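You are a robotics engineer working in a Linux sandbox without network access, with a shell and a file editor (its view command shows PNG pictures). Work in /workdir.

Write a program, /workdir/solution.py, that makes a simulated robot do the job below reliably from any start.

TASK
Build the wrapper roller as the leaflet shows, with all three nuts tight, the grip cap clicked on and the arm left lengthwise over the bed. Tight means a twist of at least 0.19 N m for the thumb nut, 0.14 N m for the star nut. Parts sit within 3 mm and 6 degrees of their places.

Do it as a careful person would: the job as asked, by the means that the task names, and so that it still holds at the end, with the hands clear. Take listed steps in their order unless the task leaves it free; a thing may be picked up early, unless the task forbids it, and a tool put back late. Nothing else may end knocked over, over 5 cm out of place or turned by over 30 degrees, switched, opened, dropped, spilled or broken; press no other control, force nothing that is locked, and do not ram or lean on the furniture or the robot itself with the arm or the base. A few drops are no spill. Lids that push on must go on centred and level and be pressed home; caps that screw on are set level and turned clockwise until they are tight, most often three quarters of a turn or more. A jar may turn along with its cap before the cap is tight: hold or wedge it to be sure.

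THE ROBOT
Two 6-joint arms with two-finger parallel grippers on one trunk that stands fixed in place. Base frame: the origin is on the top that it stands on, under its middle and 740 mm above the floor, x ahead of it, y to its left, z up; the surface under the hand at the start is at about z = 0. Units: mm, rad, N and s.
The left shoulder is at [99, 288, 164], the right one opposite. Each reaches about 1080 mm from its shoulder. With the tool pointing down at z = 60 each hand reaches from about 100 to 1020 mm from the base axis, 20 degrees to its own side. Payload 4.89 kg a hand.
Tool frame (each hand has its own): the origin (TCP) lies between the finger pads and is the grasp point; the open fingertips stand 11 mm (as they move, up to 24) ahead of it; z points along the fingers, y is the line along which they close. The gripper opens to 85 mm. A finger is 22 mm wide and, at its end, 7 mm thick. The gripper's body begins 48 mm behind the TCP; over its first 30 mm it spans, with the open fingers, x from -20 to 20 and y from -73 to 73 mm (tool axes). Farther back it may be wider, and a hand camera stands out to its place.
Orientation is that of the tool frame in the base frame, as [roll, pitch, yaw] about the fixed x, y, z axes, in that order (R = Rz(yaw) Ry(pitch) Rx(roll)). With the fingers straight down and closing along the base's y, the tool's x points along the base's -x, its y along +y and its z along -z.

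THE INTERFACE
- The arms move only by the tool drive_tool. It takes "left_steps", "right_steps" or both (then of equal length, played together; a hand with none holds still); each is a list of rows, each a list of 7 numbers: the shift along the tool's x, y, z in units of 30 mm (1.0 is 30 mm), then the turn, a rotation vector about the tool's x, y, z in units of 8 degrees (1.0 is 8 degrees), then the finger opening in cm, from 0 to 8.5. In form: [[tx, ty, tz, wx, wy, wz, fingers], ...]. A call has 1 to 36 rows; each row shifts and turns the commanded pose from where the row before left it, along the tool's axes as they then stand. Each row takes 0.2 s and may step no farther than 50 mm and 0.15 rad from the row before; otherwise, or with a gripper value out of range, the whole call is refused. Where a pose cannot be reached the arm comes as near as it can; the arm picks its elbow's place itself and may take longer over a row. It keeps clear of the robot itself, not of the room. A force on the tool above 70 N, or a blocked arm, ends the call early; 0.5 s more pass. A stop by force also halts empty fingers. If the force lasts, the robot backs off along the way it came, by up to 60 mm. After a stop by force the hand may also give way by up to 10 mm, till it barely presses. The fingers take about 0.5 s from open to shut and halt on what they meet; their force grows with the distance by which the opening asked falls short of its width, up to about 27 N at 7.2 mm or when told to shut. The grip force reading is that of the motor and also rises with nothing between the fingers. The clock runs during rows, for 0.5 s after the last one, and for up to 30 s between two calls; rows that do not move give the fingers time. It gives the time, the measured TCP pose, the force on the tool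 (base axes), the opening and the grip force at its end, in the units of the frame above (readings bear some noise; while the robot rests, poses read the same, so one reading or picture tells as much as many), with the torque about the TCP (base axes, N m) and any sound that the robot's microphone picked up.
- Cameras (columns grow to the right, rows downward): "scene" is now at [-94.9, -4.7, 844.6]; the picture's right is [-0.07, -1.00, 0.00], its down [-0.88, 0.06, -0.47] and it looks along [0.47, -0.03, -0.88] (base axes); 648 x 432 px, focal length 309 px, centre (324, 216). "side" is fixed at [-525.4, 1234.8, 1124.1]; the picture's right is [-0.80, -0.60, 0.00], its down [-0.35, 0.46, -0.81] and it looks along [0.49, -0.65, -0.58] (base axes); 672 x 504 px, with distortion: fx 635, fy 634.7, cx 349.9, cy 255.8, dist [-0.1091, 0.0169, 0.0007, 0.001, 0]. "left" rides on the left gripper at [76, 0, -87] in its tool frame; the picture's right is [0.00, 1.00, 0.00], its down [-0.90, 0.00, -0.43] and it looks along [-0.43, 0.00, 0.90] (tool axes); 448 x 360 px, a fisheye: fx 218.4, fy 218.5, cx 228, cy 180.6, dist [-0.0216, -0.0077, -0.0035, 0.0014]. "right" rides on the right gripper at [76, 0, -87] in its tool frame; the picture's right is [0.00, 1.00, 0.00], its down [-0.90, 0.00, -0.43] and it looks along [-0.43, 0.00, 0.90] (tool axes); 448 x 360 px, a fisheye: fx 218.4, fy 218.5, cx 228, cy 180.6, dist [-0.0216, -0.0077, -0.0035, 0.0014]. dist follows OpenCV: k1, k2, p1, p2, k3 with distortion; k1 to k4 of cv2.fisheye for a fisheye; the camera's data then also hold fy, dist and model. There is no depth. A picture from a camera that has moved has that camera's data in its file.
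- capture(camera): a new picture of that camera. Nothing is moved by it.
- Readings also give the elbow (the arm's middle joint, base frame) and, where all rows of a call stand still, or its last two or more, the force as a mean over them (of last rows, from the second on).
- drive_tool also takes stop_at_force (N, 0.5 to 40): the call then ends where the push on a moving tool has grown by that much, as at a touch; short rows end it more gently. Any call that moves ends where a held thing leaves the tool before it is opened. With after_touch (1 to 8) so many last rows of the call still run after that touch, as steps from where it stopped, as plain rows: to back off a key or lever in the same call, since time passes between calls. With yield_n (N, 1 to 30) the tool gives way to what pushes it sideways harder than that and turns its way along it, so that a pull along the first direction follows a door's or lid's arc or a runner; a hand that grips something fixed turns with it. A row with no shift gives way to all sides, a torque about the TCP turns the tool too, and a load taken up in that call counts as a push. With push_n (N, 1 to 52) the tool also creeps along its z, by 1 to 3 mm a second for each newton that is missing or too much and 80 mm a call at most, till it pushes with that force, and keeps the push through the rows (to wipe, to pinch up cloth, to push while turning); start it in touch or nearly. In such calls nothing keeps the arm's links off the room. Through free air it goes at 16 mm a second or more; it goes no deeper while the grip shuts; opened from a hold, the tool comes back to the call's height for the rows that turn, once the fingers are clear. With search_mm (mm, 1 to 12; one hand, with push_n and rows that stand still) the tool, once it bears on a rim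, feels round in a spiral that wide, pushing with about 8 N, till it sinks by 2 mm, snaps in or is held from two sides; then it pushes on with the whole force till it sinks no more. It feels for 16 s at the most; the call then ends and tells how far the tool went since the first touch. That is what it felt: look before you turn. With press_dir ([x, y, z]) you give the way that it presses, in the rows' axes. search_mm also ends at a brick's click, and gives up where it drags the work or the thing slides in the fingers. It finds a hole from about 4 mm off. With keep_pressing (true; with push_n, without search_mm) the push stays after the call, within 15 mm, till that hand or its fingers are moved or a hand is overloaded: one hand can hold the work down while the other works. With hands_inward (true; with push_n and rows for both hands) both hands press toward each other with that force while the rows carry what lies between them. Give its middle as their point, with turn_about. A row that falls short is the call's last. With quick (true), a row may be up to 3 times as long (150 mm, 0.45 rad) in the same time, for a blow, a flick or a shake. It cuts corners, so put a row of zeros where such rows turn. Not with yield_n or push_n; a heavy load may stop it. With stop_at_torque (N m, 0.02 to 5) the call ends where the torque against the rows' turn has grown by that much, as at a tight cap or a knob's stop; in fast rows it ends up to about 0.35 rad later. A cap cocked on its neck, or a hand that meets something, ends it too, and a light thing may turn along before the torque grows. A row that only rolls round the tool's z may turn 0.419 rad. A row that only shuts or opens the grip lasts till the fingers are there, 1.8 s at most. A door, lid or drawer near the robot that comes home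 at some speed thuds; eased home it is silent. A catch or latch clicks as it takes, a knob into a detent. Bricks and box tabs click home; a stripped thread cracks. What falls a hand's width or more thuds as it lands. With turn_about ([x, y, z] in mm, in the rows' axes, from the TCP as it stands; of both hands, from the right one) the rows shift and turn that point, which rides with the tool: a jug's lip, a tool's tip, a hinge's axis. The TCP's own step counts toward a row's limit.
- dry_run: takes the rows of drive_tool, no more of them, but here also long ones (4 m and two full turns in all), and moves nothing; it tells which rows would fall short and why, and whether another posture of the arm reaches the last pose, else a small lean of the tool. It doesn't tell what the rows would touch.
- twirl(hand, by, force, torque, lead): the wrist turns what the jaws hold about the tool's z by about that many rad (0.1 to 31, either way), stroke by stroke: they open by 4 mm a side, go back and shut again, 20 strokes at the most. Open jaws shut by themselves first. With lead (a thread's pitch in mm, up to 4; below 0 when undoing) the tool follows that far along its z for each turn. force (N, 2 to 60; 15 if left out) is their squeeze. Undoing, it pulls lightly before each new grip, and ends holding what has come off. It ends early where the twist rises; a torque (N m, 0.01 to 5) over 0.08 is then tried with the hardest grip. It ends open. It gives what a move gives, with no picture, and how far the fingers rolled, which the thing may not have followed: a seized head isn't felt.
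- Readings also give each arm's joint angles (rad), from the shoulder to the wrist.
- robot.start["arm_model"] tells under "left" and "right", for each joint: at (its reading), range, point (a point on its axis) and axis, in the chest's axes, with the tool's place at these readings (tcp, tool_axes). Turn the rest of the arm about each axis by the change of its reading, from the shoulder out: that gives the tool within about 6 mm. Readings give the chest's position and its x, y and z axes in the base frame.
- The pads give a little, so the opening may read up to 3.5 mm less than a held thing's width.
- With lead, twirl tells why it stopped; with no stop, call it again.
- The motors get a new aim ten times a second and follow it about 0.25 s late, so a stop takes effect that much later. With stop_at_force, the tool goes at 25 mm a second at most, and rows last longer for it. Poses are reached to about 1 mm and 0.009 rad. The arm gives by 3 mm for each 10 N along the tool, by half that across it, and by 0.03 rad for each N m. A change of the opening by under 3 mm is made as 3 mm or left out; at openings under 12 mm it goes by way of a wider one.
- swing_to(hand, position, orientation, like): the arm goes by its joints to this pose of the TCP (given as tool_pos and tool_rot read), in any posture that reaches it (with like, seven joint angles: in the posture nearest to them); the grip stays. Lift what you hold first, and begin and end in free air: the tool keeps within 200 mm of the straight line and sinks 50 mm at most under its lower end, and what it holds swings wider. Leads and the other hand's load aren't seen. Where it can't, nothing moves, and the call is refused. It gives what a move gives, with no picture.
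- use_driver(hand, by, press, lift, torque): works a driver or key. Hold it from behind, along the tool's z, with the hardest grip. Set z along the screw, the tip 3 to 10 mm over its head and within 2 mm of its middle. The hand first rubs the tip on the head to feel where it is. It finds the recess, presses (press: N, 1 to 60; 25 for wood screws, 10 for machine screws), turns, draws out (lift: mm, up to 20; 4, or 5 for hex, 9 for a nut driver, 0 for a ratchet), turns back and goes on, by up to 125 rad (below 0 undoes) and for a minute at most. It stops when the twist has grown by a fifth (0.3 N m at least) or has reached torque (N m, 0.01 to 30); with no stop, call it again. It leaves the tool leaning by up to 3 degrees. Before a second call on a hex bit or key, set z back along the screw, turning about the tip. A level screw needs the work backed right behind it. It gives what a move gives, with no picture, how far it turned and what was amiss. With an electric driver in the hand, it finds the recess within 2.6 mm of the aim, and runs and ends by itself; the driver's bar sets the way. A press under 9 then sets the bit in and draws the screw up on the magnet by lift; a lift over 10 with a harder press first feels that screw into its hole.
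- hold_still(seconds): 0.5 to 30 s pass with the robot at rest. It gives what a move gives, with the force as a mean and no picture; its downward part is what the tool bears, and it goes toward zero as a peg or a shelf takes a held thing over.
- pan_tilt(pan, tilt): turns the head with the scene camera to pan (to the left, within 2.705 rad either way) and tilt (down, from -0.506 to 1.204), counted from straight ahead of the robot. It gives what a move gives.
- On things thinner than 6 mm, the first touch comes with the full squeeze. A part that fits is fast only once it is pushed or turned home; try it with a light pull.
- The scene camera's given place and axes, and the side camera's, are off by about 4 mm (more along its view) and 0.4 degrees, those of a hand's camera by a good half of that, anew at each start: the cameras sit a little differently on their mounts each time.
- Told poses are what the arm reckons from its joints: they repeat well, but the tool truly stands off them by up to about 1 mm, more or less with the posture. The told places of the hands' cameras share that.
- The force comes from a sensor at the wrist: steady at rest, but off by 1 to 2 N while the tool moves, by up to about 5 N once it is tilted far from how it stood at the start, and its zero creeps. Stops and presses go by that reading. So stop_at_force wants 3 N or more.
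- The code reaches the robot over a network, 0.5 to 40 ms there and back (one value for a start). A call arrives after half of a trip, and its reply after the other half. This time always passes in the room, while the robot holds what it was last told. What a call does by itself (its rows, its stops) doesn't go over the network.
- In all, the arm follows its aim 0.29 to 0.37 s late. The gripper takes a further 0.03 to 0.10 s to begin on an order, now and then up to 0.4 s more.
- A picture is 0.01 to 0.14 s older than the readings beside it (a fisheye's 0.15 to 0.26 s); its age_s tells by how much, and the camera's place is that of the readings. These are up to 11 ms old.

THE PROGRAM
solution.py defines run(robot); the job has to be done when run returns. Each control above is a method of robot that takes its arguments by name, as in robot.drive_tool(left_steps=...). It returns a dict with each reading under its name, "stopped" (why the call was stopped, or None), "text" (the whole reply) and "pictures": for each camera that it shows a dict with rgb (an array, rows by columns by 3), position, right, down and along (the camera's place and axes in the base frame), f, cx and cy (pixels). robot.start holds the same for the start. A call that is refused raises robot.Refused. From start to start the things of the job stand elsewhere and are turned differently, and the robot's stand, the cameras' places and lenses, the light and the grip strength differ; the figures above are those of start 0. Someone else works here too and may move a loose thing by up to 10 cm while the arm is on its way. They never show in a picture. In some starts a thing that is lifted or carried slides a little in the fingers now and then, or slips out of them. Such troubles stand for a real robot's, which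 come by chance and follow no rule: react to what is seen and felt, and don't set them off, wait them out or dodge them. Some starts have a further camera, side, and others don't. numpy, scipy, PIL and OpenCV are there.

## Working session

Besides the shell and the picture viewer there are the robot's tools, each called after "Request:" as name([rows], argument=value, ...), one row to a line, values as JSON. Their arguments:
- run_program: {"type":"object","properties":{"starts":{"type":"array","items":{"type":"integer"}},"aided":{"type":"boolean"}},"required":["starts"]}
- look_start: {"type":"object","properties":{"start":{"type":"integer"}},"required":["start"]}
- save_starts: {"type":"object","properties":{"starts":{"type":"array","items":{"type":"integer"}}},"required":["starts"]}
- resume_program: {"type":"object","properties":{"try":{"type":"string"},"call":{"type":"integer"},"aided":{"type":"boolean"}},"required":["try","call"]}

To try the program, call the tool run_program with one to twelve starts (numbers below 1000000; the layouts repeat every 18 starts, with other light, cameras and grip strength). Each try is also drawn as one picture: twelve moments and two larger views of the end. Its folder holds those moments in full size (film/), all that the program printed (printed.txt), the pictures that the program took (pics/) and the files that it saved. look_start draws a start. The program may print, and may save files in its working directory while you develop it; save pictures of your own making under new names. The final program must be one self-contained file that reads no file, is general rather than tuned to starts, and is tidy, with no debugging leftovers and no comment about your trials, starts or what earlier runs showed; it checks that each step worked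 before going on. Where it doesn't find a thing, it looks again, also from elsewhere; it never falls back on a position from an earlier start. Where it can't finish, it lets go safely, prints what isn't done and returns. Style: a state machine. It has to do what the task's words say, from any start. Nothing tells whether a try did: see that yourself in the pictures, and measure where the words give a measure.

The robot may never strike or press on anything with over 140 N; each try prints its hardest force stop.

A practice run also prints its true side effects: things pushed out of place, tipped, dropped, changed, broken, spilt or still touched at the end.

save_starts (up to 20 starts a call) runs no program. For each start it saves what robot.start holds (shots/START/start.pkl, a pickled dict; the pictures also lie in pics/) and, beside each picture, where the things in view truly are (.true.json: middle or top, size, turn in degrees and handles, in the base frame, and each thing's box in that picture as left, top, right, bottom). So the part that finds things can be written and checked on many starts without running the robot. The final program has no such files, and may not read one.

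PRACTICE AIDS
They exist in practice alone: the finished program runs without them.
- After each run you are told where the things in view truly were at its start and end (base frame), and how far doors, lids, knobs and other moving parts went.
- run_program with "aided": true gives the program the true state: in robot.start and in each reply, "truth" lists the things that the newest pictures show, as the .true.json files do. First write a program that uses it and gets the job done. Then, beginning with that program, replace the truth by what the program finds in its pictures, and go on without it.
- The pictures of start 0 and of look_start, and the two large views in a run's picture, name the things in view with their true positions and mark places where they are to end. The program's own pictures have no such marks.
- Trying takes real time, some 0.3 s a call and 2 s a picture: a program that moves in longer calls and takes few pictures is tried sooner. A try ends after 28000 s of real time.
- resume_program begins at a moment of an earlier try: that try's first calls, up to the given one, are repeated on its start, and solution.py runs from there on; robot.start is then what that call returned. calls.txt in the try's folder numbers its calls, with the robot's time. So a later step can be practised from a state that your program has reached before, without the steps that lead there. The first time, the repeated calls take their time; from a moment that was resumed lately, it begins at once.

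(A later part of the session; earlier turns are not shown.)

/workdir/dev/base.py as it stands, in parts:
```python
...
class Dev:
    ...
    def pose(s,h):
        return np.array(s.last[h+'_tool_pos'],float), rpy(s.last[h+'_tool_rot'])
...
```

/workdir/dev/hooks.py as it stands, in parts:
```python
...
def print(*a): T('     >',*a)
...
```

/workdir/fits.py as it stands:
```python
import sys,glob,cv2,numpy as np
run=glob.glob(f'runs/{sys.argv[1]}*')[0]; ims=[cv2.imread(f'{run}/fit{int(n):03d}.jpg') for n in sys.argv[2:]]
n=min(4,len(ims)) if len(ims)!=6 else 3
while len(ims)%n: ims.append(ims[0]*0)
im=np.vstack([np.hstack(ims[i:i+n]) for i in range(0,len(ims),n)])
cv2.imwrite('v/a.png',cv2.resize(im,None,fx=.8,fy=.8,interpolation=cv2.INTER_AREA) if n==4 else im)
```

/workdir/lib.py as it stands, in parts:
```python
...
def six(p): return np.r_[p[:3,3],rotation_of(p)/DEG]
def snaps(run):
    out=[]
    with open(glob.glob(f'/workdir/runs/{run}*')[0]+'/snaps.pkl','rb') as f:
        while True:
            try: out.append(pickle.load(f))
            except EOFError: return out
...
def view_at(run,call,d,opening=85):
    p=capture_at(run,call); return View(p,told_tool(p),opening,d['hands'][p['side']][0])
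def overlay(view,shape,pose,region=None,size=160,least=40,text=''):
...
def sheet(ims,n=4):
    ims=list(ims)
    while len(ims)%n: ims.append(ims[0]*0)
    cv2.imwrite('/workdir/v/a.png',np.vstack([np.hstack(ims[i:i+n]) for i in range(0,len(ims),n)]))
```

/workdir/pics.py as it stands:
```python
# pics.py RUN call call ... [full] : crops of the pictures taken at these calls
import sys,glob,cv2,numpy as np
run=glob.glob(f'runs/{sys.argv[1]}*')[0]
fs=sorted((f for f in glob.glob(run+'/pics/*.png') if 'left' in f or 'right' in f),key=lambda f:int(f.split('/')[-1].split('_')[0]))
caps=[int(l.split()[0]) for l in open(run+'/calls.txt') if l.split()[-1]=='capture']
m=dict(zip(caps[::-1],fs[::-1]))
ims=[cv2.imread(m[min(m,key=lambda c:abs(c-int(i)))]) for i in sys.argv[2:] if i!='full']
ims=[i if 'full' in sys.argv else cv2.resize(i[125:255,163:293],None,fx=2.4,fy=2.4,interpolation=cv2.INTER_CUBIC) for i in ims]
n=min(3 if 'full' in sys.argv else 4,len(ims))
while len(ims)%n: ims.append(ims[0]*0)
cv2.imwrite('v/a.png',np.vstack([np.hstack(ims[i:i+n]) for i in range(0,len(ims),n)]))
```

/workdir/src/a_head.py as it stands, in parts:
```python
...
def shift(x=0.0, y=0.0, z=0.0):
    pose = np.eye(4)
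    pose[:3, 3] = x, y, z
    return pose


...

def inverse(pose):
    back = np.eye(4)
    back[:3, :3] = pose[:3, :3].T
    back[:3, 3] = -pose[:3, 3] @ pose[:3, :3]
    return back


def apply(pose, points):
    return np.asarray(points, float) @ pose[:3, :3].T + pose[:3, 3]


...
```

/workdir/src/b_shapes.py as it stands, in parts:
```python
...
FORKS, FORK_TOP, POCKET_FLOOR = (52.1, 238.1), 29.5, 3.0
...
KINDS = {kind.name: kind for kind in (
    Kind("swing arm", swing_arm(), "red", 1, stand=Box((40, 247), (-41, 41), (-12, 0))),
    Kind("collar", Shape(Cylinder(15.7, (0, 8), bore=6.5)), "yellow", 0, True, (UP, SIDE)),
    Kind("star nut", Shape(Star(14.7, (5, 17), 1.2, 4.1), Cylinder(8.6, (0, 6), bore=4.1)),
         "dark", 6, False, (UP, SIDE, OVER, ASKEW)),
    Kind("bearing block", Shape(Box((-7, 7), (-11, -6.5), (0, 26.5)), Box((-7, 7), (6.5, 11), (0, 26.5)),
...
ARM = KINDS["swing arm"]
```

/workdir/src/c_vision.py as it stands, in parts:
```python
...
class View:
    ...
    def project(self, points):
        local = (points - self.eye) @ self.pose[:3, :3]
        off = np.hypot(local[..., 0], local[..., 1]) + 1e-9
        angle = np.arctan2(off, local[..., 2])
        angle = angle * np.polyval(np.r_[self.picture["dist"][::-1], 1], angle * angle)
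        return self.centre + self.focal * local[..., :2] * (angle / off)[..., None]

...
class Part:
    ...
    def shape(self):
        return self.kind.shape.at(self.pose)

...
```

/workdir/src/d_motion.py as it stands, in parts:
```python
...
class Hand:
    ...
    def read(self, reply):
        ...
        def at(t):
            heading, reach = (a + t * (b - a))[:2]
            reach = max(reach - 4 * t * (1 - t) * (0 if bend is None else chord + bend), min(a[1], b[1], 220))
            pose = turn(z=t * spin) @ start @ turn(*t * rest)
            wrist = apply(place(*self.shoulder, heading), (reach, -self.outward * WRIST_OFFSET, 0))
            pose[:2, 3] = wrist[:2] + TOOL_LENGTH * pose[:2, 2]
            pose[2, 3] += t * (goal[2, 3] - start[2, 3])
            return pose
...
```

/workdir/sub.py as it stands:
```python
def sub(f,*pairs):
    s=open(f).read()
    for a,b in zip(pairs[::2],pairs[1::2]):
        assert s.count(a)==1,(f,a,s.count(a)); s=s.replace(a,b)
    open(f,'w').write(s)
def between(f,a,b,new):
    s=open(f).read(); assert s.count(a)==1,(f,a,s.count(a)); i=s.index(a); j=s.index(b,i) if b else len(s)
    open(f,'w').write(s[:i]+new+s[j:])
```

```bash
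cd /workdir && python3 pics.py 039_start53 631 635 639 642 656 680 full && cp v/a.png v/b.png && python3 fits.py 039_start53 72 73 74 75 76 77 78 79; sed -n 328,372p runs/039_start46/trace.txt | cut -c1-210
```

```text
483   766 ===== 7 drum
487   771 PLAN right part [ 476.47 -326.26   27.3 ] grasp [ 0.    0.   16.57  0.    0.    0.  ] pick [ -5.61 405.32  -0.    -0.   -85.14] goal [  0.     0.     8.5    0.   -78.91 161.78] cpu 0.8
487   771 PICK wall 1352 cpu 57
489   776    r drive 16  [476.8, -326.1, 104.1] F [-0.46, 0.09, 0.06] M [-0.02, -0.04, 0.04] w 54.0  
490   776    fit 64 pick q=0.58 w=0.52 seen=1.00 d= [ 0.4   0.14 -0.    0.   -0.   -0.29] at [ 476.87 -327.87   27.3 ] -91.0
491   778    r drive 5  [476.0, -328.3, 75.3] F [-0.58, 0.27, -0.05] M [-0.06, -0.13, 0.02] w 54.0  
492   780    r drive 9 {'force': 8} [477.4, -327.8, 44.5] F [-0.83, 0.06, 0.07] M [-0.03, -0.16, 0.03] w 54.0  
493   782    r drive 3  [477.5, -327.9, 44.7] F [-0.73, 0.15, 0.4] M [-0.06, -0.11, 0.03] w 38.8  
494   782    fit 65 check_hold q=0.41 w=0.37 seen=0.72 d= [-0.19  0.05 -0.   -0.   -0.    0.19] at [ 477.55 -328.07   27.3 ] -91.2
495   784    r drive 7  [476.7, -327.6, 76.6] F [-0.53, 0.3, -4.24] M [-0.02, -0.08, 0.01] w 38.8  
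495   784 CARRY wall 1369 cpu 57
498   798 INSERT wall 1396 cpu 58
499   798    fit 66 check_hold q=0.62 w=0.28 seen=0.72 d= [ 0.01 -0.06 -0.    0.   -0.    0.3 ] at [373.84  50.81  80.69] 95.1
499   798    fit 67 locate q=0.66 w=0.63 seen=0.26 d= [-0.38 -0.09 -0.   -0.    0.   -0.31] at [398.59 199.79  17.99] -85.2
499   798    fit 68 locate q=0.59 w=0.58 seen=0.24 d= [ 0.15  0.07 -0.    0.   -0.    0.03] at [398.59 199.64  17.99] -85.2
500   800    r drive 9  [397.5, 53.6, 67.6] F [0.01, 2.54, -4.67] M [-0.42, -0.2, -0.21] w 38.8  
501   803    r drive 14 {'force': 5} [397.1, 54.4, 54.4] F [0.1, 2.6, -5.1] M [-0.4, -0.21, -0.21] w 38.8 row 12: TOUCH 
501   803      > tap [0. 0.] [-0.1  0.7] 5.1
501   803 VERIFY wall 1411 cpu 58
502   805    r drive 3  [397.0, 54.4, 54.4] F [-0.1, 2.72, -2.98] M [-0.38, -0.2, -0.23] w 43.1  
504   807    r drive 8  [329.5, 47.7, 107.7] F [0.63, 2.75, -1.8] M [-0.39, -0.23, -0.24] w 43.1  
505   807    fit 69 locate q=0.61 w=0.58 seen=0.51 d= [ 0.1  -0.62 -0.   -0.    0.    0.06] at [399.44 200.27  17.99] -84.3
505   807    fit 70 locate q=0.55 w=0.53 seen=0.47 d= [-0.1  -0.21  0.   -0.   -0.    0.04] at [399.12 200.34  17.99] -84.3
505   807    fit 71 seen_at_seat q=0.28 w=0.26 seen=0.90 d= [-0.09  0.65 -0.67 -0.   -0.07 -1.98] at [410.96  57.81  29.42] 93.7
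505   807      > off seat [ -2.1   -2.44  -0.67   0.11  -0.   177.96]
507   811    r drive 17  [410.7, 55.5, 140.1] F [-1.01, 0.98, -0.23] M [-0.17, -0.19, 0.02] w 85.1  
508   811    fit 72 locate q=0.66 w=0.63 seen=0.51 d= [ 0.43  0.27 -0.   -0.    0.    0.12] at [398.32 199.91  17.99] -84.1
508   811    fit 73 locate q=0.65 w=0.63 seen=0.45 d= [ 0.16 -0.05 -0.   -0.   -0.   -0.  ] at [398.3  199.75  17.99] -84.2
508   811    fit 74 seen_at_seat q=0.51 w=0.40 seen=0.95 d= [ 1.02 -0.69 -0.14  0.   -0.19  0.17] at [413.67  58.48  29.95] 96.0
508   811      > off seat [  -3.01    0.9    -0.14   -0.3    -0.   -179.88]
510   818    r drive 29  [410.6, 55.5, 140.0] F [-0.01, 0.15, -0.24] M [0.0, 0.02, 0.03] w 85.1  
511   818    fit 75 locate q=0.53 w=0.52 seen=0.55 d= [ 0.65 -0.44 -0.   -0.   -0.   -0.01] at [397.15 199.86  17.99] -84.2
511   818    fit 76 locate q=0.48 w=0.45 seen=0.57 d= [-0.12 -0.22 -0.   -0.   -0.    0.08] at [396.71 199.94  17.99] -84.1
511   818    fit 77 seen_at_seat q=0.65 w=0.60 seen=0.98 d= [ 1.43 -0.32  1.47  0.01  0.59 -0.6 ] at [412.52  59.07  31.56] 95.3
511   818      > off seat [ -3.35   1.19   1.47  -0.92   0.01 179.34]
511   818   !! Setback the drum is not at its seat
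511   818      > VERIFY: the drum is not at its seat
511   818 RECOVER wall 1439 cpu 60
512   820    r drive 3  [410.6, 55.6, 140.0] F [-0.02, 0.14, -0.25] M [-0.01, 0.0, 0.03] w 85.1  
514   822    r drive 7  [410.9, 55.1, 199.8] F [-0.34, 0.18, -0.41] M [-0.05, -0.02, 0.02] w 85.1  
514   822 ===== 7 drum
514   822 SEARCH wall 1444 cpu 60
525   844    pinpoint 3 9 ('drum', array([412.49,  58.87,  38.69]), array([-0.08,  0.  ,  1.  ]))
525   844    fit 78 pin
525   844 loose [('cover', 225, 289, np.float64(0.76)), ('thumb', 406, -264, np.float64(0.81)), ('thumb', 372, -206, np.float64(0.78)), ('grip', 360, 363, np.float64(0.74)), ('cap', 356, 449, np.float64(0.78)),
```

View /workdir/v/b.png

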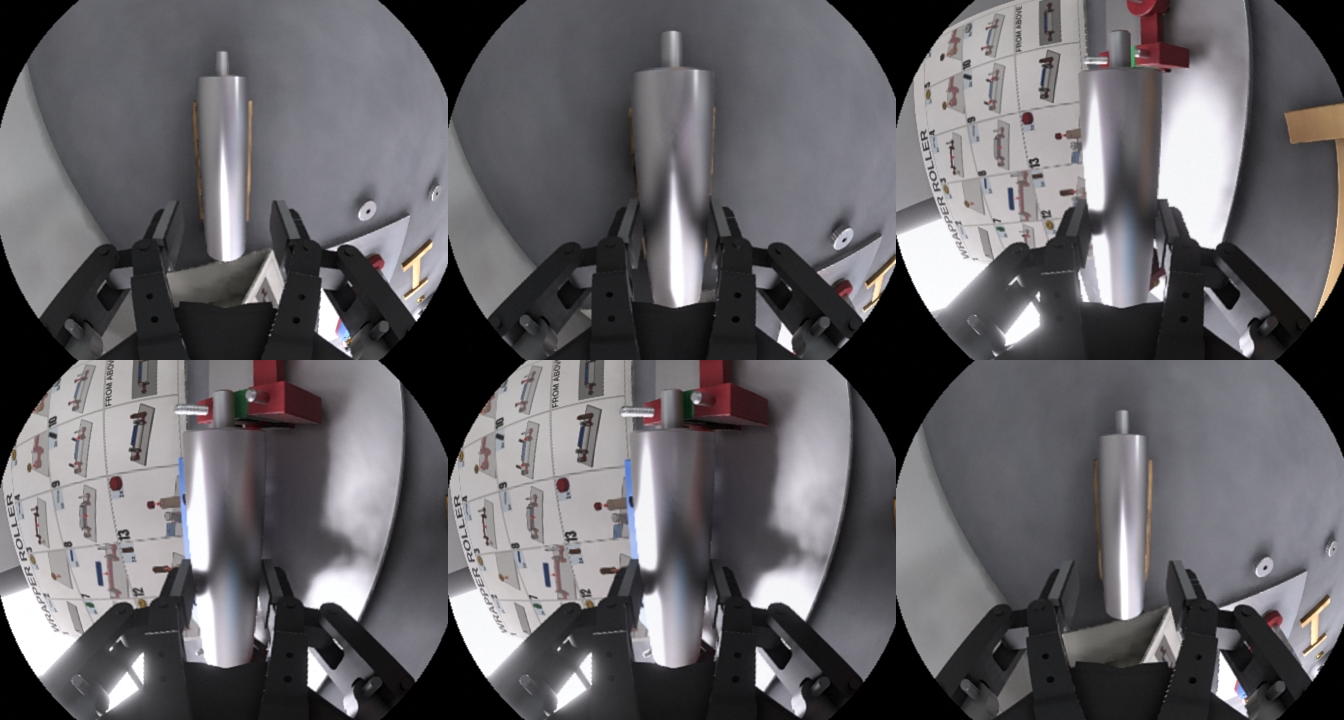

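View /workdir/v/a.png

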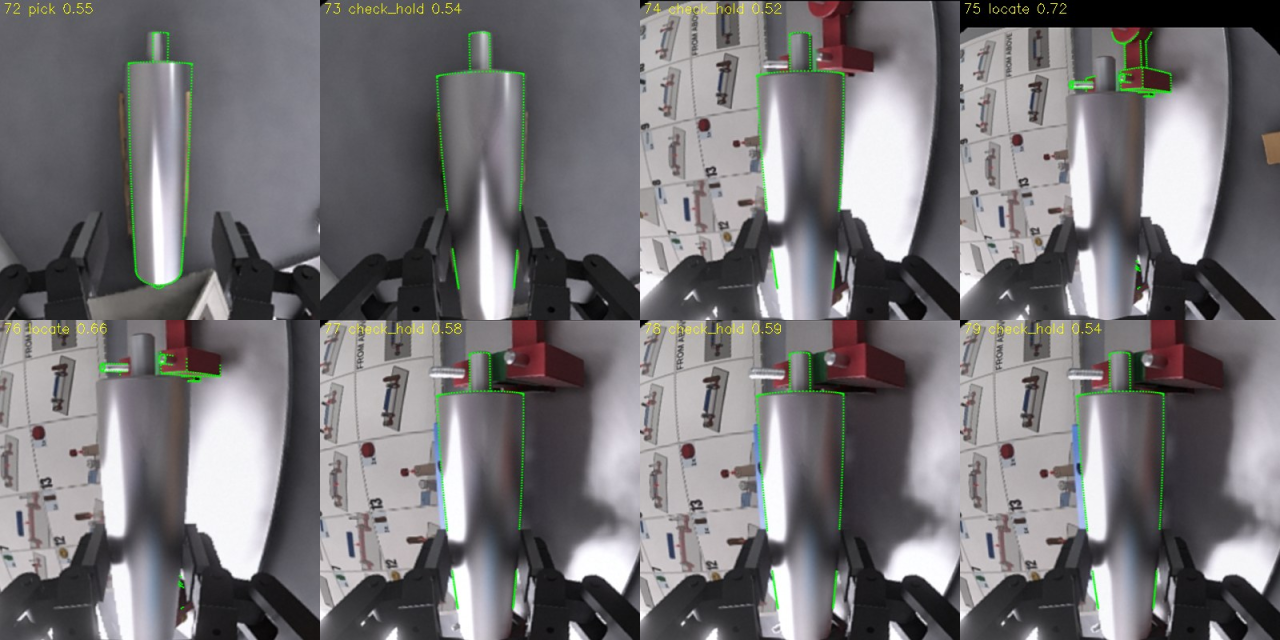

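```bash
cd /workdir && cat lib.py | head -60; cat dryplan.py; sed -n 1,50p runs/039_start53/trace.txt | cut -c1-200 | grep -v dry
```

```text
import glob,pickle,json,time,sys
exec('\n'.join(open(f).read() for f in sorted(glob.glob('/workdir/src/?_*.py'))))
np.set_printoptions(suppress=True, precision=2, linewidth=200)
NAME={'swing arm':'swing arm','collar':'brass collar','star nut':'star nut','bearing block':'bearing block','wiper':'dough wiper','drum':'steel drum','cover':'bearing cover','thumb nut':'thumb nut','grip':'wooden grip','cap':'grip cap'}
def truth(st):
    T={}
    for f in glob.glob(f'/workdir/shots/{st%18}/pics/*.true.json'):
        for t in json.load(open(f))['things']: T[(t['name'],tuple(t['centre']))]=t
    return list(T.values())
def six(p): return np.r_[p[:3,3],rotation_of(p)/DEG]
def snaps(run):
    out=[]
    with open(glob.glob(f'/workdir/runs/{run}*')[0]+'/snaps.pkl','rb') as f:
        while True:
            try: out.append(pickle.load(f))
            except EOFError: return out
def picture(run,n):
    f=glob.glob(f'/workdir/runs/{run}*/pics/{n:03d}_*.png')[0]
    d=json.load(open(f[:-4]+'.json')); d['rgb']=cv2.imread(f)[:,:,::-1].copy(); return d
def told_tool(p):
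    t=np.eye(4); t[:3,:3]=Rotation.from_matrix(np.array([p[k] for k in('right','down','along')],float).T).as_matrix(); t[:3,3]=p['position']
    return t@inverse(MOUNT)
def capture_at(run,call):
    run=glob.glob(f'/workdir/runs/{run}*')[0]
    fs=sorted((f for f in glob.glob(run+'/pics/*.png') if 'left' in f.split('/')[-1] or 'right' in f.split('/')[-1]),key=lambda f:int(f.split('/')[-1].split('_')[0]))
    caps=[int(l.split()[0]) for l in open(run+'/calls.txt') if l.split()[-1]=='capture']
    f=dict(zip(caps[::-1],fs[::-1]))[call]
    d=json.load(open(f[:-4]+'.json')); d['rgb']=cv2.imread(f)[:,:,::-1].copy(); d['side']=int('right' in f.split('/')[-1]); return d
def captures(run):
    return [int(l.split()[0]) for l in open(glob.glob(f'/workdir/runs/{run}*')[0]+'/calls.txt') if l.split()[-1]=='capture']
def view_at(run,call,d,opening=85):
    p=capture_at(run,call); return View(p,told_tool(p),opening,d['hands'][p['side']][0])
def overlay(view,shape,pose,region=None,size=160,least=40,text=''):
    pts=outline(view,shape,pose,region,density=0.8)[0]
    if len(pts)<3: pts=shape.at(pose).points()
    px=view.project(pts); c=(px.min(0)+px.max(0))/2; h=min(max(np.ptp(px,axis=0).max()/2*1.25,least),220); k=size/h
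    M=np.array([[k,0,size-k*c[0]],[0,k,size-k*c[1]]])
    im=cv2.warpAffine(view.picture['rgb'][:,:,::-1],M,(2*size,2*size),flags=cv2.INTER_CUBIC)
    for p in px@M[:,:2].T+M[:,2]: cv2.circle(im,(int(p[0]*8),int(p[1]*8)),4,(0,255,0),-1,cv2.LINE_AA,3)
    cv2.putText(im,text,(4,16),0,0.5,(0,255,255),1)
    return im
def sheet(ims,n=4):
    ims=list(ims)
    while len(ims)%n: ims.append(ims[0]*0)
    cv2.imwrite('/workdir/v/a.png',np.vstack([np.hstack(ims[i:i+n]) for i in range(0,len(ims),n)]))
# offline check of the planner on the true layouts
from lib import *
class Fake:
    class Refused(Exception): pass
    def __init__(s,st): s.start=pickle.load(open(f'shots/{st}/start.pkl','rb'))
    def dry_run(s,**k): return dict(text='every row is in reach')
def fake_follow(self,legs,speed=1): self.pose=legs[-1](1)
Hand.follow=fake_follow; Hand.look=lambda s:1
def setup(st):
    T=truth(st); job=Assembly(Fake(st)); b=job.bench
    t=[t for t in T if t['name']=='roller bed'][0]; b.bed=place(*t['centre'][:2],0,t['yaw']*DEG)@shift(-155); b.leaflet=place(t['centre'][0]+105,t['centre'][1]+10)
    for k in KINDS.values():
        for t in T:
            if t['name']==NAME[k.name]: b.loose.append(Part(k,place(*t['centre'][:2],0,(t['yaw']+90*(k.name=='drum'))*DEG)@k.first_rest()@shift(*((-146,-3,0) if k.name=='swing arm' else (0,0,0)))))
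    job.surveyed=job.calibrated=True
    for h in job.hands: h.pose=h.rest(45*DEG)
    return job
def one(job,out):
    b=job.bench; job.find()
    try:
        job.plan()
        h=job.hand; h.pose=b.seat(job.step)@job.goal@job.grasp; h.opening=job.width+8; h.draw_back((60,32,16),b.room(job.part))
        lean=round(tilt_of(job.part.pose@job.grasp@DOWN)/DEG)
        out.append(h.side[0]+(str(lean) if lean else '')+(f'g{job.gap:.0f}' if job.gap else ''))
        if abs(job.other(h).posture(job.other(h).pose)[0])/DEG//1 not in(44,45): out[-1]+='*'
        if job.step.aside: job.part.pose=b.seat(job.todo.pop(0))@job.goal; job.part.score=2; out[-1]+='>'+str(job.part.middle()[:2].round().astype(int)).replace(' ',',').replace('[,','[').replace(',,',','); return None
        if job.part.kind.stand: b.stands[job.part.kind.name]=Shape(job.part.kind.stand).at(job.part.pose)
        return True
    except Setback as e:
        out.append('X('+job.step.name+':'+str(e)[:12]+')')
        b.loose.append(job.part); job.lost_at=None
        return False
def advance(job):
    b=job.bench; b.loose.remove(job.part)
    if job.step.kind is ARM: b.arm=b.seat(job.step)
    b.fitted.append(job.todo.pop(0)); job.detours=0
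if __name__=='__main__':
  for st in map(int,sys.argv[1:]):
    job=setup(st); t0=time.time(); out=[]; arm,=job.bench.all_loose(ARM)
    for hand in job.hands[::-1]:
        spots={fork:apply(arm.pose,(fork,0,FORK_TOP)) for fork in FORKS}; n=''
        for fork in sorted(FORKS,key=lambda fork:abs(np.hypot(*(spots[fork]-hand.shoulder)[:2])-450)):
            job.use(hand,spots[fork]); k=len(list(job.look_at(spots[fork],((-135,0,80),(-90,20,170),(-45,0,80),(45,0,80),(90,-15,150),(135,0,80))))); n+='io'[fork>100]+str(k)
            if k>=4: break
        out.append(n)
    while job.todo:
        if one(job,out) is not None: advance(job)
    print(st,*out,round(time.time()-t0),flush=True)
  0     0 SURVEY wall 0 cpu 0
 41    48 CALIBRATE wall 73 cpu 9
 59    79    fit 1 find_mount q=0.34 w=0.33 seen=1.00 d= [-2.14  0.17  0.9   0.37  1.02  0.07] at [219.5  188.72  12.9 ] -84.5 mount [ 1.96 -5.56  2.6  -1.12  0.56  0.01]
 59    79   !! Setback the swing arm did not show well enough to calibrate a camera
 59    79      > CALIBRATE: the swing arm did not show well enough to calibrate a camera
 59    79 RECOVER wall 110 cpu 10
 60    82    r drive 3  [238.4, -60.3, 121.5] F [-0.31, -0.26, 0.06] M [0.04, -0.06, 0.0] w 85.3  
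 62    84    r drive 7  [238.1, -60.3, 181.6] F [-0.31, -0.28, -0.2] M [-0.01, -0.05, -0.02] w 85.3  
 62    84 ===== 0 lower pivot collar
 62    84 SURVEY wall 116 cpu 10
102   144 CALIBRATE wall 207 cpu 16
120   172    fit 2 find_mount q=0.34 w=0.33 seen=1.00 d= [-1.95  1.09  0.71  0.84  0.6  -0.09] at [215.11 201.4   12.71] -82.3 mount [ 2.68 -4.89  0.86 -1.05  0.46  0.06]
120   172   !! Setback the swing arm did not show well enough to calibrate a camera
120   172      > CALIBRATE: the swing arm did not show well enough to calibrate a camera
120   172 RECOVER wall 252 cpu 18
121   175    r drive 3  [241.4, -48.1, 121.6] F [-0.43, -0.52, 0.32] M [0.02, -0.05, -0.01] w 85.3  
123   177    r drive 7  [241.9, -47.9, 181.3] F [-0.28, -0.38, -0.44] M [0.05, -0.02, -0.02] w 85.3  
123   177 ===== 0 lower pivot collar
123   177 SURVEY wall 258 cpu 18
163   226 CALIBRATE wall 330 cpu 24
181   256    fit 3 find_mount q=0.34 w=0.33 seen=1.00 d= [-0.59  1.76  0.89  0.8   0.27 -0.28] at [205.71 212.56  12.89] -79.4 mount [ 2.47 -3.22  4.3  -0.49  0.12  0.02]
181   256   !! Setback the swing arm did not show well enough to calibrate a camera
181   256      > CALIBRATE: the swing arm did not show well enough to calibrate a camera
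181   256 RECOVER wall 374 cpu 26
182   258    r drive 3  [246.1, -33.0, 121.2] F [-0.1, -0.36, 0.07] M [0.05, -0.05, 0.0] w 85.3  
184   261    r drive 7  [246.0, -33.1, 181.3] F [-0.05, -0.29, -0.21] M [0.02, -0.01, -0.02] w 85.3  
184   261 ===== 0 lower pivot collar
184   261 SURVEY wall 380 cpu 26
224   311 CALIBRATE wall 455 cpu 31
242   339    fit 4 find_mount q=0.34 w=0.31 seen=1.00 d= [-0.17  2.94  0.61 -0.99 -0.65 -1.23] at [199.6  215.25  12.61] -77.2 mount [ 3.6   2.2  -0.36 -0.22  0.07 -0.37]
242   339   !! Setback the swing arm did not show well enough to calibrate a camera
242   339      > CALIBRATE: the swing arm did not show well enough to calibrate a camera
242   339 RECOVER wall 496 cpu 33
243   341    r drive 3  [247.3, -20.4, 121.4] F [-0.1, -0.71, -0.11] M [0.1, 0.0, 0.01] w 85.3  
245   344    r drive 7  [247.4, -20.4, 181.3] F [-0.14, -0.34, -0.45] M [0.07, 0.01, -0.01] w 85.3  
245   344 ===== 0 lower pivot collar
245   344 SURVEY wall 502 cpu 33
267   377 CALIBRATE wall 549 cpu 37
285   404    fit 5 find_mount q=0.48 w=0.41 seen=1.00 d= [-0.88  3.45 -0.12 -0.54  0.18 -0.93] at [191.74 214.75  11.88] -68.7 mount [ 8.51  2.15 -3.05 -0.53 -0.85 -0.26]
285   404   !! Setback the swing arm did not show well enough to calibrate a camera
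285   404      > CALIBRATE: the swing arm did not show well enough to calibrate a camera
285   404 RECOVER wall 585 cpu 39
286   407    r drive 3  [272.4, -10.1, 121.9] F [0.24, -0.2, 0.14] M [0.04, -0.02, 0.0] w 85.3  
288   409    r drive 7  [272.2, -10.1, 181.6] F [-0.22, -0.59, -0.5] M [0.11, -0.02, -0.01] w 85.3  
288   409 ===== 0 lower pivot collar
288   409 SURVEY wall 590 cpu 39
328   458 CALIBRATE wall 662 cpu 45
346   488    fit 6 find_mount q=0.72 w=0.69 seen=1.00 d= [-0.02  1.36  0.71  0.21 -0.09 -0.3 ] at [188.86 211.82  12.7 ] -66.6 mount [ 1.19  3.48 -0.97  0.12  0.01  0.24]
366   522    fit 7 find_mount q=0.74 w=0.71 seen=1.00 d= [-0.09  0.79 -0.39  0.13 -0.16 -0.12] at [187.97 211.24  12.32] -66.4 mount [ 1.12  0.45 -2.07 -0.38  0.13  0.03]
366   522 loose [('swing', 249, 79, np.float64(0.65)), ('colla', 176, 235, np.float64(0.83)), ('colla', 499, 381, np.float64(0.81)), ('colla', 137, 299, np.float64(0.78)), ('star ', 490, -456, np.floa
```

```bash
cd /workdir && python3 - <<'E'
exec(open('sub.py').read())
sub('src/a_head.py','''def inverse(pose):
    back = np.eye(4)
    back[:3, :3] = pose[:3, :3].T
    back[:3, 3] = -pose[:3, 3] @ pose[:3, :3]
    return back
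''','''def inverse(pose):
    return np.linalg.inv(pose)
''')
E
cat > t8.py <<'E'
from lib import *
run=sys.argv[1]; ims=[]
S=snaps(run)
for call in map(int,sys.argv[2:]):
    d=[d for d in S if d['n']>=call][0]
    v=view_at(run,call,d,39)
    arm=d['arm']; sh=ARM.shape+KINDS['bearing block'].shape.at(shift(FORKS[0],0,3))+KINDS['bearing block'].shape.at(shift(FORKS[1],0,3))
    fork=min(FORKS,key=lambda f:np.linalg.norm(v.project(apply(arm,(f,0,20))[None])[0]-(228,50)))
    reg=(apply(arm,(fork,0,20)),40)
    ims.append(overlay(v,sh,arm,reg,size=330,text=str(call)))
    print(call,six(arm),six(d['hands'][1][0]))
sheet(ims,2)
E
python3 t8.py 039_start53 639 642 656 663; grep -n "capture" runs/039_start53/calls.txt | awk '$1>625' | sed -n 1,3p | head
```

```text
639 [423.26 189.39  17.78  -0.    -0.   -94.59] [ 1.19  3.48 -0.97  0.12  0.01  0.24]
642 [423.26 189.39  17.78  -0.    -0.   -94.59] [ 1.19  3.48 -0.97  0.12  0.01  0.24]
656 [423.26 189.39  17.78  -0.    -0.   -94.59] [ 1.19  3.48 -0.97  0.12  0.01  0.24]
663 [423.26 189.39  17.78  -0.    -0.   -94.59] [ 1.19  3.48 -0.97  0.12  0.01  0.24]
6:6 9.7 s capture
9:9 12.6 s capture
67:67 95.4 s capture
```

View /workdir/v/a.png

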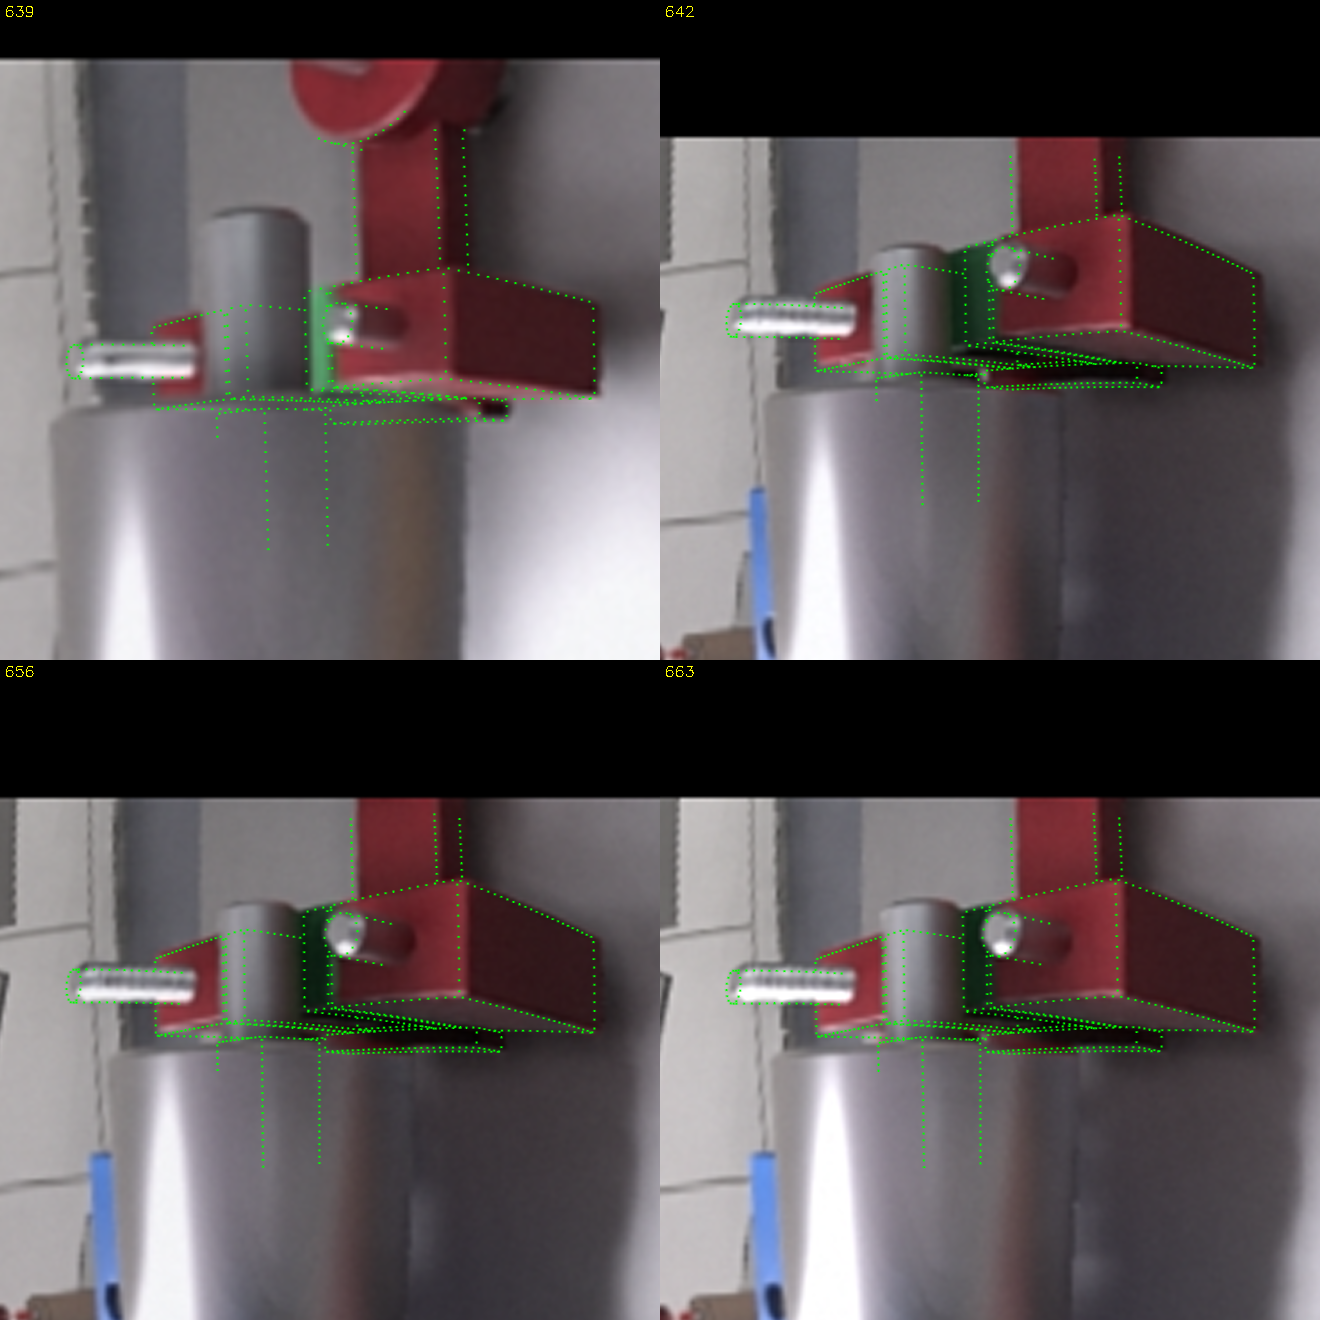

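```bash
cd /workdir && sed -n 225,362p runs/039_start53/trace.txt | grep -v "r drive\|l drive\|dry\|locate" | cut -c1-190
```

```text
504   828    fit 40 check_hold q=0.48 w=0.22 seen=0.39 d= [ 0.27  0.   -0.   -0.   -0.    0.02] at [509.99 279.85  -0.  ] -37.5
505   830 CARRY wall 1383 cpu 62
507   836 INSERT wall 1394 cpu 63
508   836    fit 41 check_hold q=0.55 w=0.43 seen=0.39 d= [ 0.2   0.    0.   -0.    0.   -0.02] at [439.2  136.7   79.28] -94.4
510   843      > tap [0. 0.] [ 0.2 -0.2] 0.1
510   843 VERIFY wall 1411 cpu 63
514   847    fit 46 seen_at_seat q=0.68 w=0.60 seen=0.74 d= [ 0.36  0.42  0.02  0.06 -0.04  0.52] at [420.02 137.3   20.8 ] -94.5
514   847      > off seat [ 0.36  0.42  0.02  0.06 -0.04  0.36]
514   847 ===== 5 outer bearing block
516   847 PLAN left part [339.68 407.84   0.  ] grasp [  0.     8.68  43.72 -25.07  25.07  87.44] pick [ 46.25 298.11  27.39 -17.24  29.78] goal [0. 0. 0. 0. 0. 0.] cpu 0.2
516   847 PICK wall 1418 cpu 63
519   852    fit 47 pick q=0.69 w=0.61 seen=1.00 d= [-0.22  0.18 -0.    0.    0.    1.01] at [338.53 408.02   0.  ] -8.7
522   859   !! Setback the fingers closed to 0 mm on the bearing block
522   859      > PICK: the fingers closed to 0 mm on the bearing block
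522   859 RECOVER wall 1432 cpu 64
525   862 ===== 5 outer bearing block
525   862 SEARCH wall 1436 cpu 64
534   877    pinpoint 3 12 ('bearing block', array([290.99, 376.46,  13.25]), array([ 0.,  0., -1.]))
534   877    fit 48 pin
534   877 loose [('colla', 137, 299, np.float64(0.78)), ('wiper', 101, -261, np.float64(0.81)), ('drum', 545, -304, np.float64(0.67)), ('cover', 523, 331, np.float64(0.83)), ('cover', 342, 4
534   877 ===== 5 outer bearing block
536   877 PLAN left part [290.99 376.46  26.5 ] grasp [ 21.07   0.     3.18 155.88   0.    90.  ] pick [  7.87 445.87  59.15  12.82  -7.55] goal [  -0.     -8.52   23.4  -140.     -0.     -0
536   877 PICK wall 1459 cpu 66
539   884    fit 49 pick q=0.58 w=0.53 seen=1.00 d= [ 0.66 -0.62 -0.    0.    0.    0.52] at [291.65 374.9   26.5 ] -6.5
543   891    fit 50 check_hold q=0.35 w=0.34 seen=0.76 d= [ 0.73 -0.    0.    0.    0.    1.16] at [290.89 374.77  26.5 ] -7.6
544   893 CARRY wall 1477 cpu 67
546   900 SET_DOWN wall 1492 cpu 67
551   909 ===== 5 outer bearing block
553   909 PLAN left part [439.85 430.75   7.  ] grasp [ 19.53   0.    26.53  68.88   0.   166.3 ] pick [ 28.66 532.31  44.44  -7.99   8.07] goal [   0.    0.    0.    0.   -0. -140.] cpu 0.3
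553   909 PICK wall 1508 cpu 67
556   914    fit 51 pick q=0.43 w=0.42 seen=1.00 d= [ 0.25  0.95 -0.    0.    0.   -0.05] at [441.03 431.71   7.  ] -49.4
560   921    fit 52 check_hold q=0.39 w=0.38 seen=0.72 d= [ 0.61 -0.05  0.    0.    0.   -1.17] at [440.75 431.09   7.  ] -139.3
561   923 CARRY wall 1528 cpu 67
563   930 SET_DOWN wall 1542 cpu 67
568   938 ===== 5 outer bearing block
570   938 PLAN left part [540.   439.27  -0.  ] grasp [  0.     8.68  43.72 -25.07  25.07  87.44] pick [  4.91 558.69  19.76  25.7  -50.36] goal [0. 0. 0. 0. 0. 0.] cpu 0.3
570   938 PICK wall 1558 cpu 68
573   945    fit 53 pick q=0.50 w=0.48 seen=1.00 d= [-0.21  0.29  0.   -0.    0.    0.14] at [540.72 439.56   0.  ] -139.9
577   951    fit 54 check_hold q=0.15 w=0.14 seen=0.38 d= [ 1.37 -0.    0.    0.    0.   -0.15] at [539.6  440.41   0.  ] -139.7
577   951   !! Setback the bearing block has shifted in the fingers
577   951      > PICK: the bearing block has shifted in the fingers
577   951 RECOVER wall 1576 cpu 68
577   951 SET_DOWN wall 1576 cpu 68
581   957 ===== 5 outer bearing block
583   957 PLAN left part [540.72 439.56   0.  ] grasp [  0.     8.68  43.72 -25.07  25.07  87.44] pick [  4.95 559.62  19.81  25.66 -50.26] goal [0. 0. 0. 0. 0. 0.] cpu 0.2
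583   957 PICK wall 1586 cpu 68
586   958    fit 55 pick q=0.49 w=0.44 seen=1.00 d= [ 0.18 -0.11  0.    0.   -0.   -0.36] at [540.9  440.39   0.  ] -140.2
590   964    fit 56 check_hold q=0.27 w=0.00 seen=0.36 d= [ 1.32  0.    0.    0.    0.   -0.06] at [540.19 441.53   0.  ] -140.1
591   967 CARRY wall 1602 cpu 68
593   974 INSERT wall 1618 cpu 69
594   974    fit 57 check_hold q=0.32 w=0.00 seen=0.36 d= [ 0.59  0.   -0.   -0.   -0.   -0.13] at [424.64 -49.9   78.6 ] -94.6
597   981    fit 60 check_hold q=0.29 w=0.00 seen=0.36 d= [ 0.42  0.   -0.   -0.   -0.   -0.06] at [403.96 -48.59  25.28] -94.6
597   981      > tap [0. 0.] [ 0.3 -0.4] 4.5
598   983      > tap [ 0.4 -0.6] [ 0.7 -0.4] 4.0
599   986      > tap [-0.7  0.5] [0.8 0. ] 0.2
599   986 VERIFY wall 1651 cpu 69
603   990    fit 63 seen_at_seat q=0.46 w=0.40 seen=0.75 d= [-0.17 -0.08  0.07  0.03 -0.   -0.3 ] at [404.92 -47.91  20.86] -94.7
603   990      > off seat [-0.25  0.92  0.07  0.03 -0.    0.02]
603   990 ===== 6 wiper
607   994 PLAN left part [ 101.35 -261.47   -0.  ] grasp [ 0.   0.  32.3  0.   0.   0. ] pick [-75.21 669.56  -0.     0.   -79.14] goal [0. 0. 0. 0. 0. 0.] cpu 0.4
607   994 PICK wall 1664 cpu 70
610  1001    fit 64 pick q=0.92 w=0.86 seen=1.00 d= [ 0.06 -0.05 -0.   -0.    0.    0.19] at [ 102.29 -262.4    -0.  ] -154.1
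614  1007    fit 65 check_hold q=0.85 w=0.72 seen=0.69 d= [-0.12  0.05  0.    0.   -0.    0.15] at [ 102.24 -262.58    0.  ] -154.3
615  1009 CARRY wall 1685 cpu 70
617  1016 INSERT wall 1697 cpu 70
618  1016    fit 66 check_hold q=0.80 w=0.73 seen=0.69 d= [-0.01  0.07  0.    0.   -0.    0.09] at [442.5   41.78  75.7 ] -95.0
620  1021      > tap [0. 0.] [ 0.6 -0.1] 0.7
620  1021 VERIFY wall 1710 cpu 71
624  1025    fit 71 seen_at_seat q=0.91 w=0.79 seen=1.00 d= [-0.07  0.27  0.58 -0.02 -0.28 -0.09] at [442.64  41.54  31.37] -95.0
624  1025      > off seat [ 0.6   0.32  0.58 -0.02 -0.28 -0.13]
```

```bash
cd /workdir && python3 fits.py 039_start53 46 47 49 51 53 54 57 63; cp v/a.png v/b.png; python3 - <<'E'
import cv2
im=cv2.imread('/workdir/runs/039_start53/fit048.jpg'); b=cv2.imread('/workdir/v/b.png')
im=cv2.resize(im,(b.shape[1],int(im.shape[0]*b.shape[1]/im.shape[1])))
import numpy as np
cv2.imwrite('/workdir/v/b.png',np.vstack([b,im]))
E
```

```text
(no output)
```

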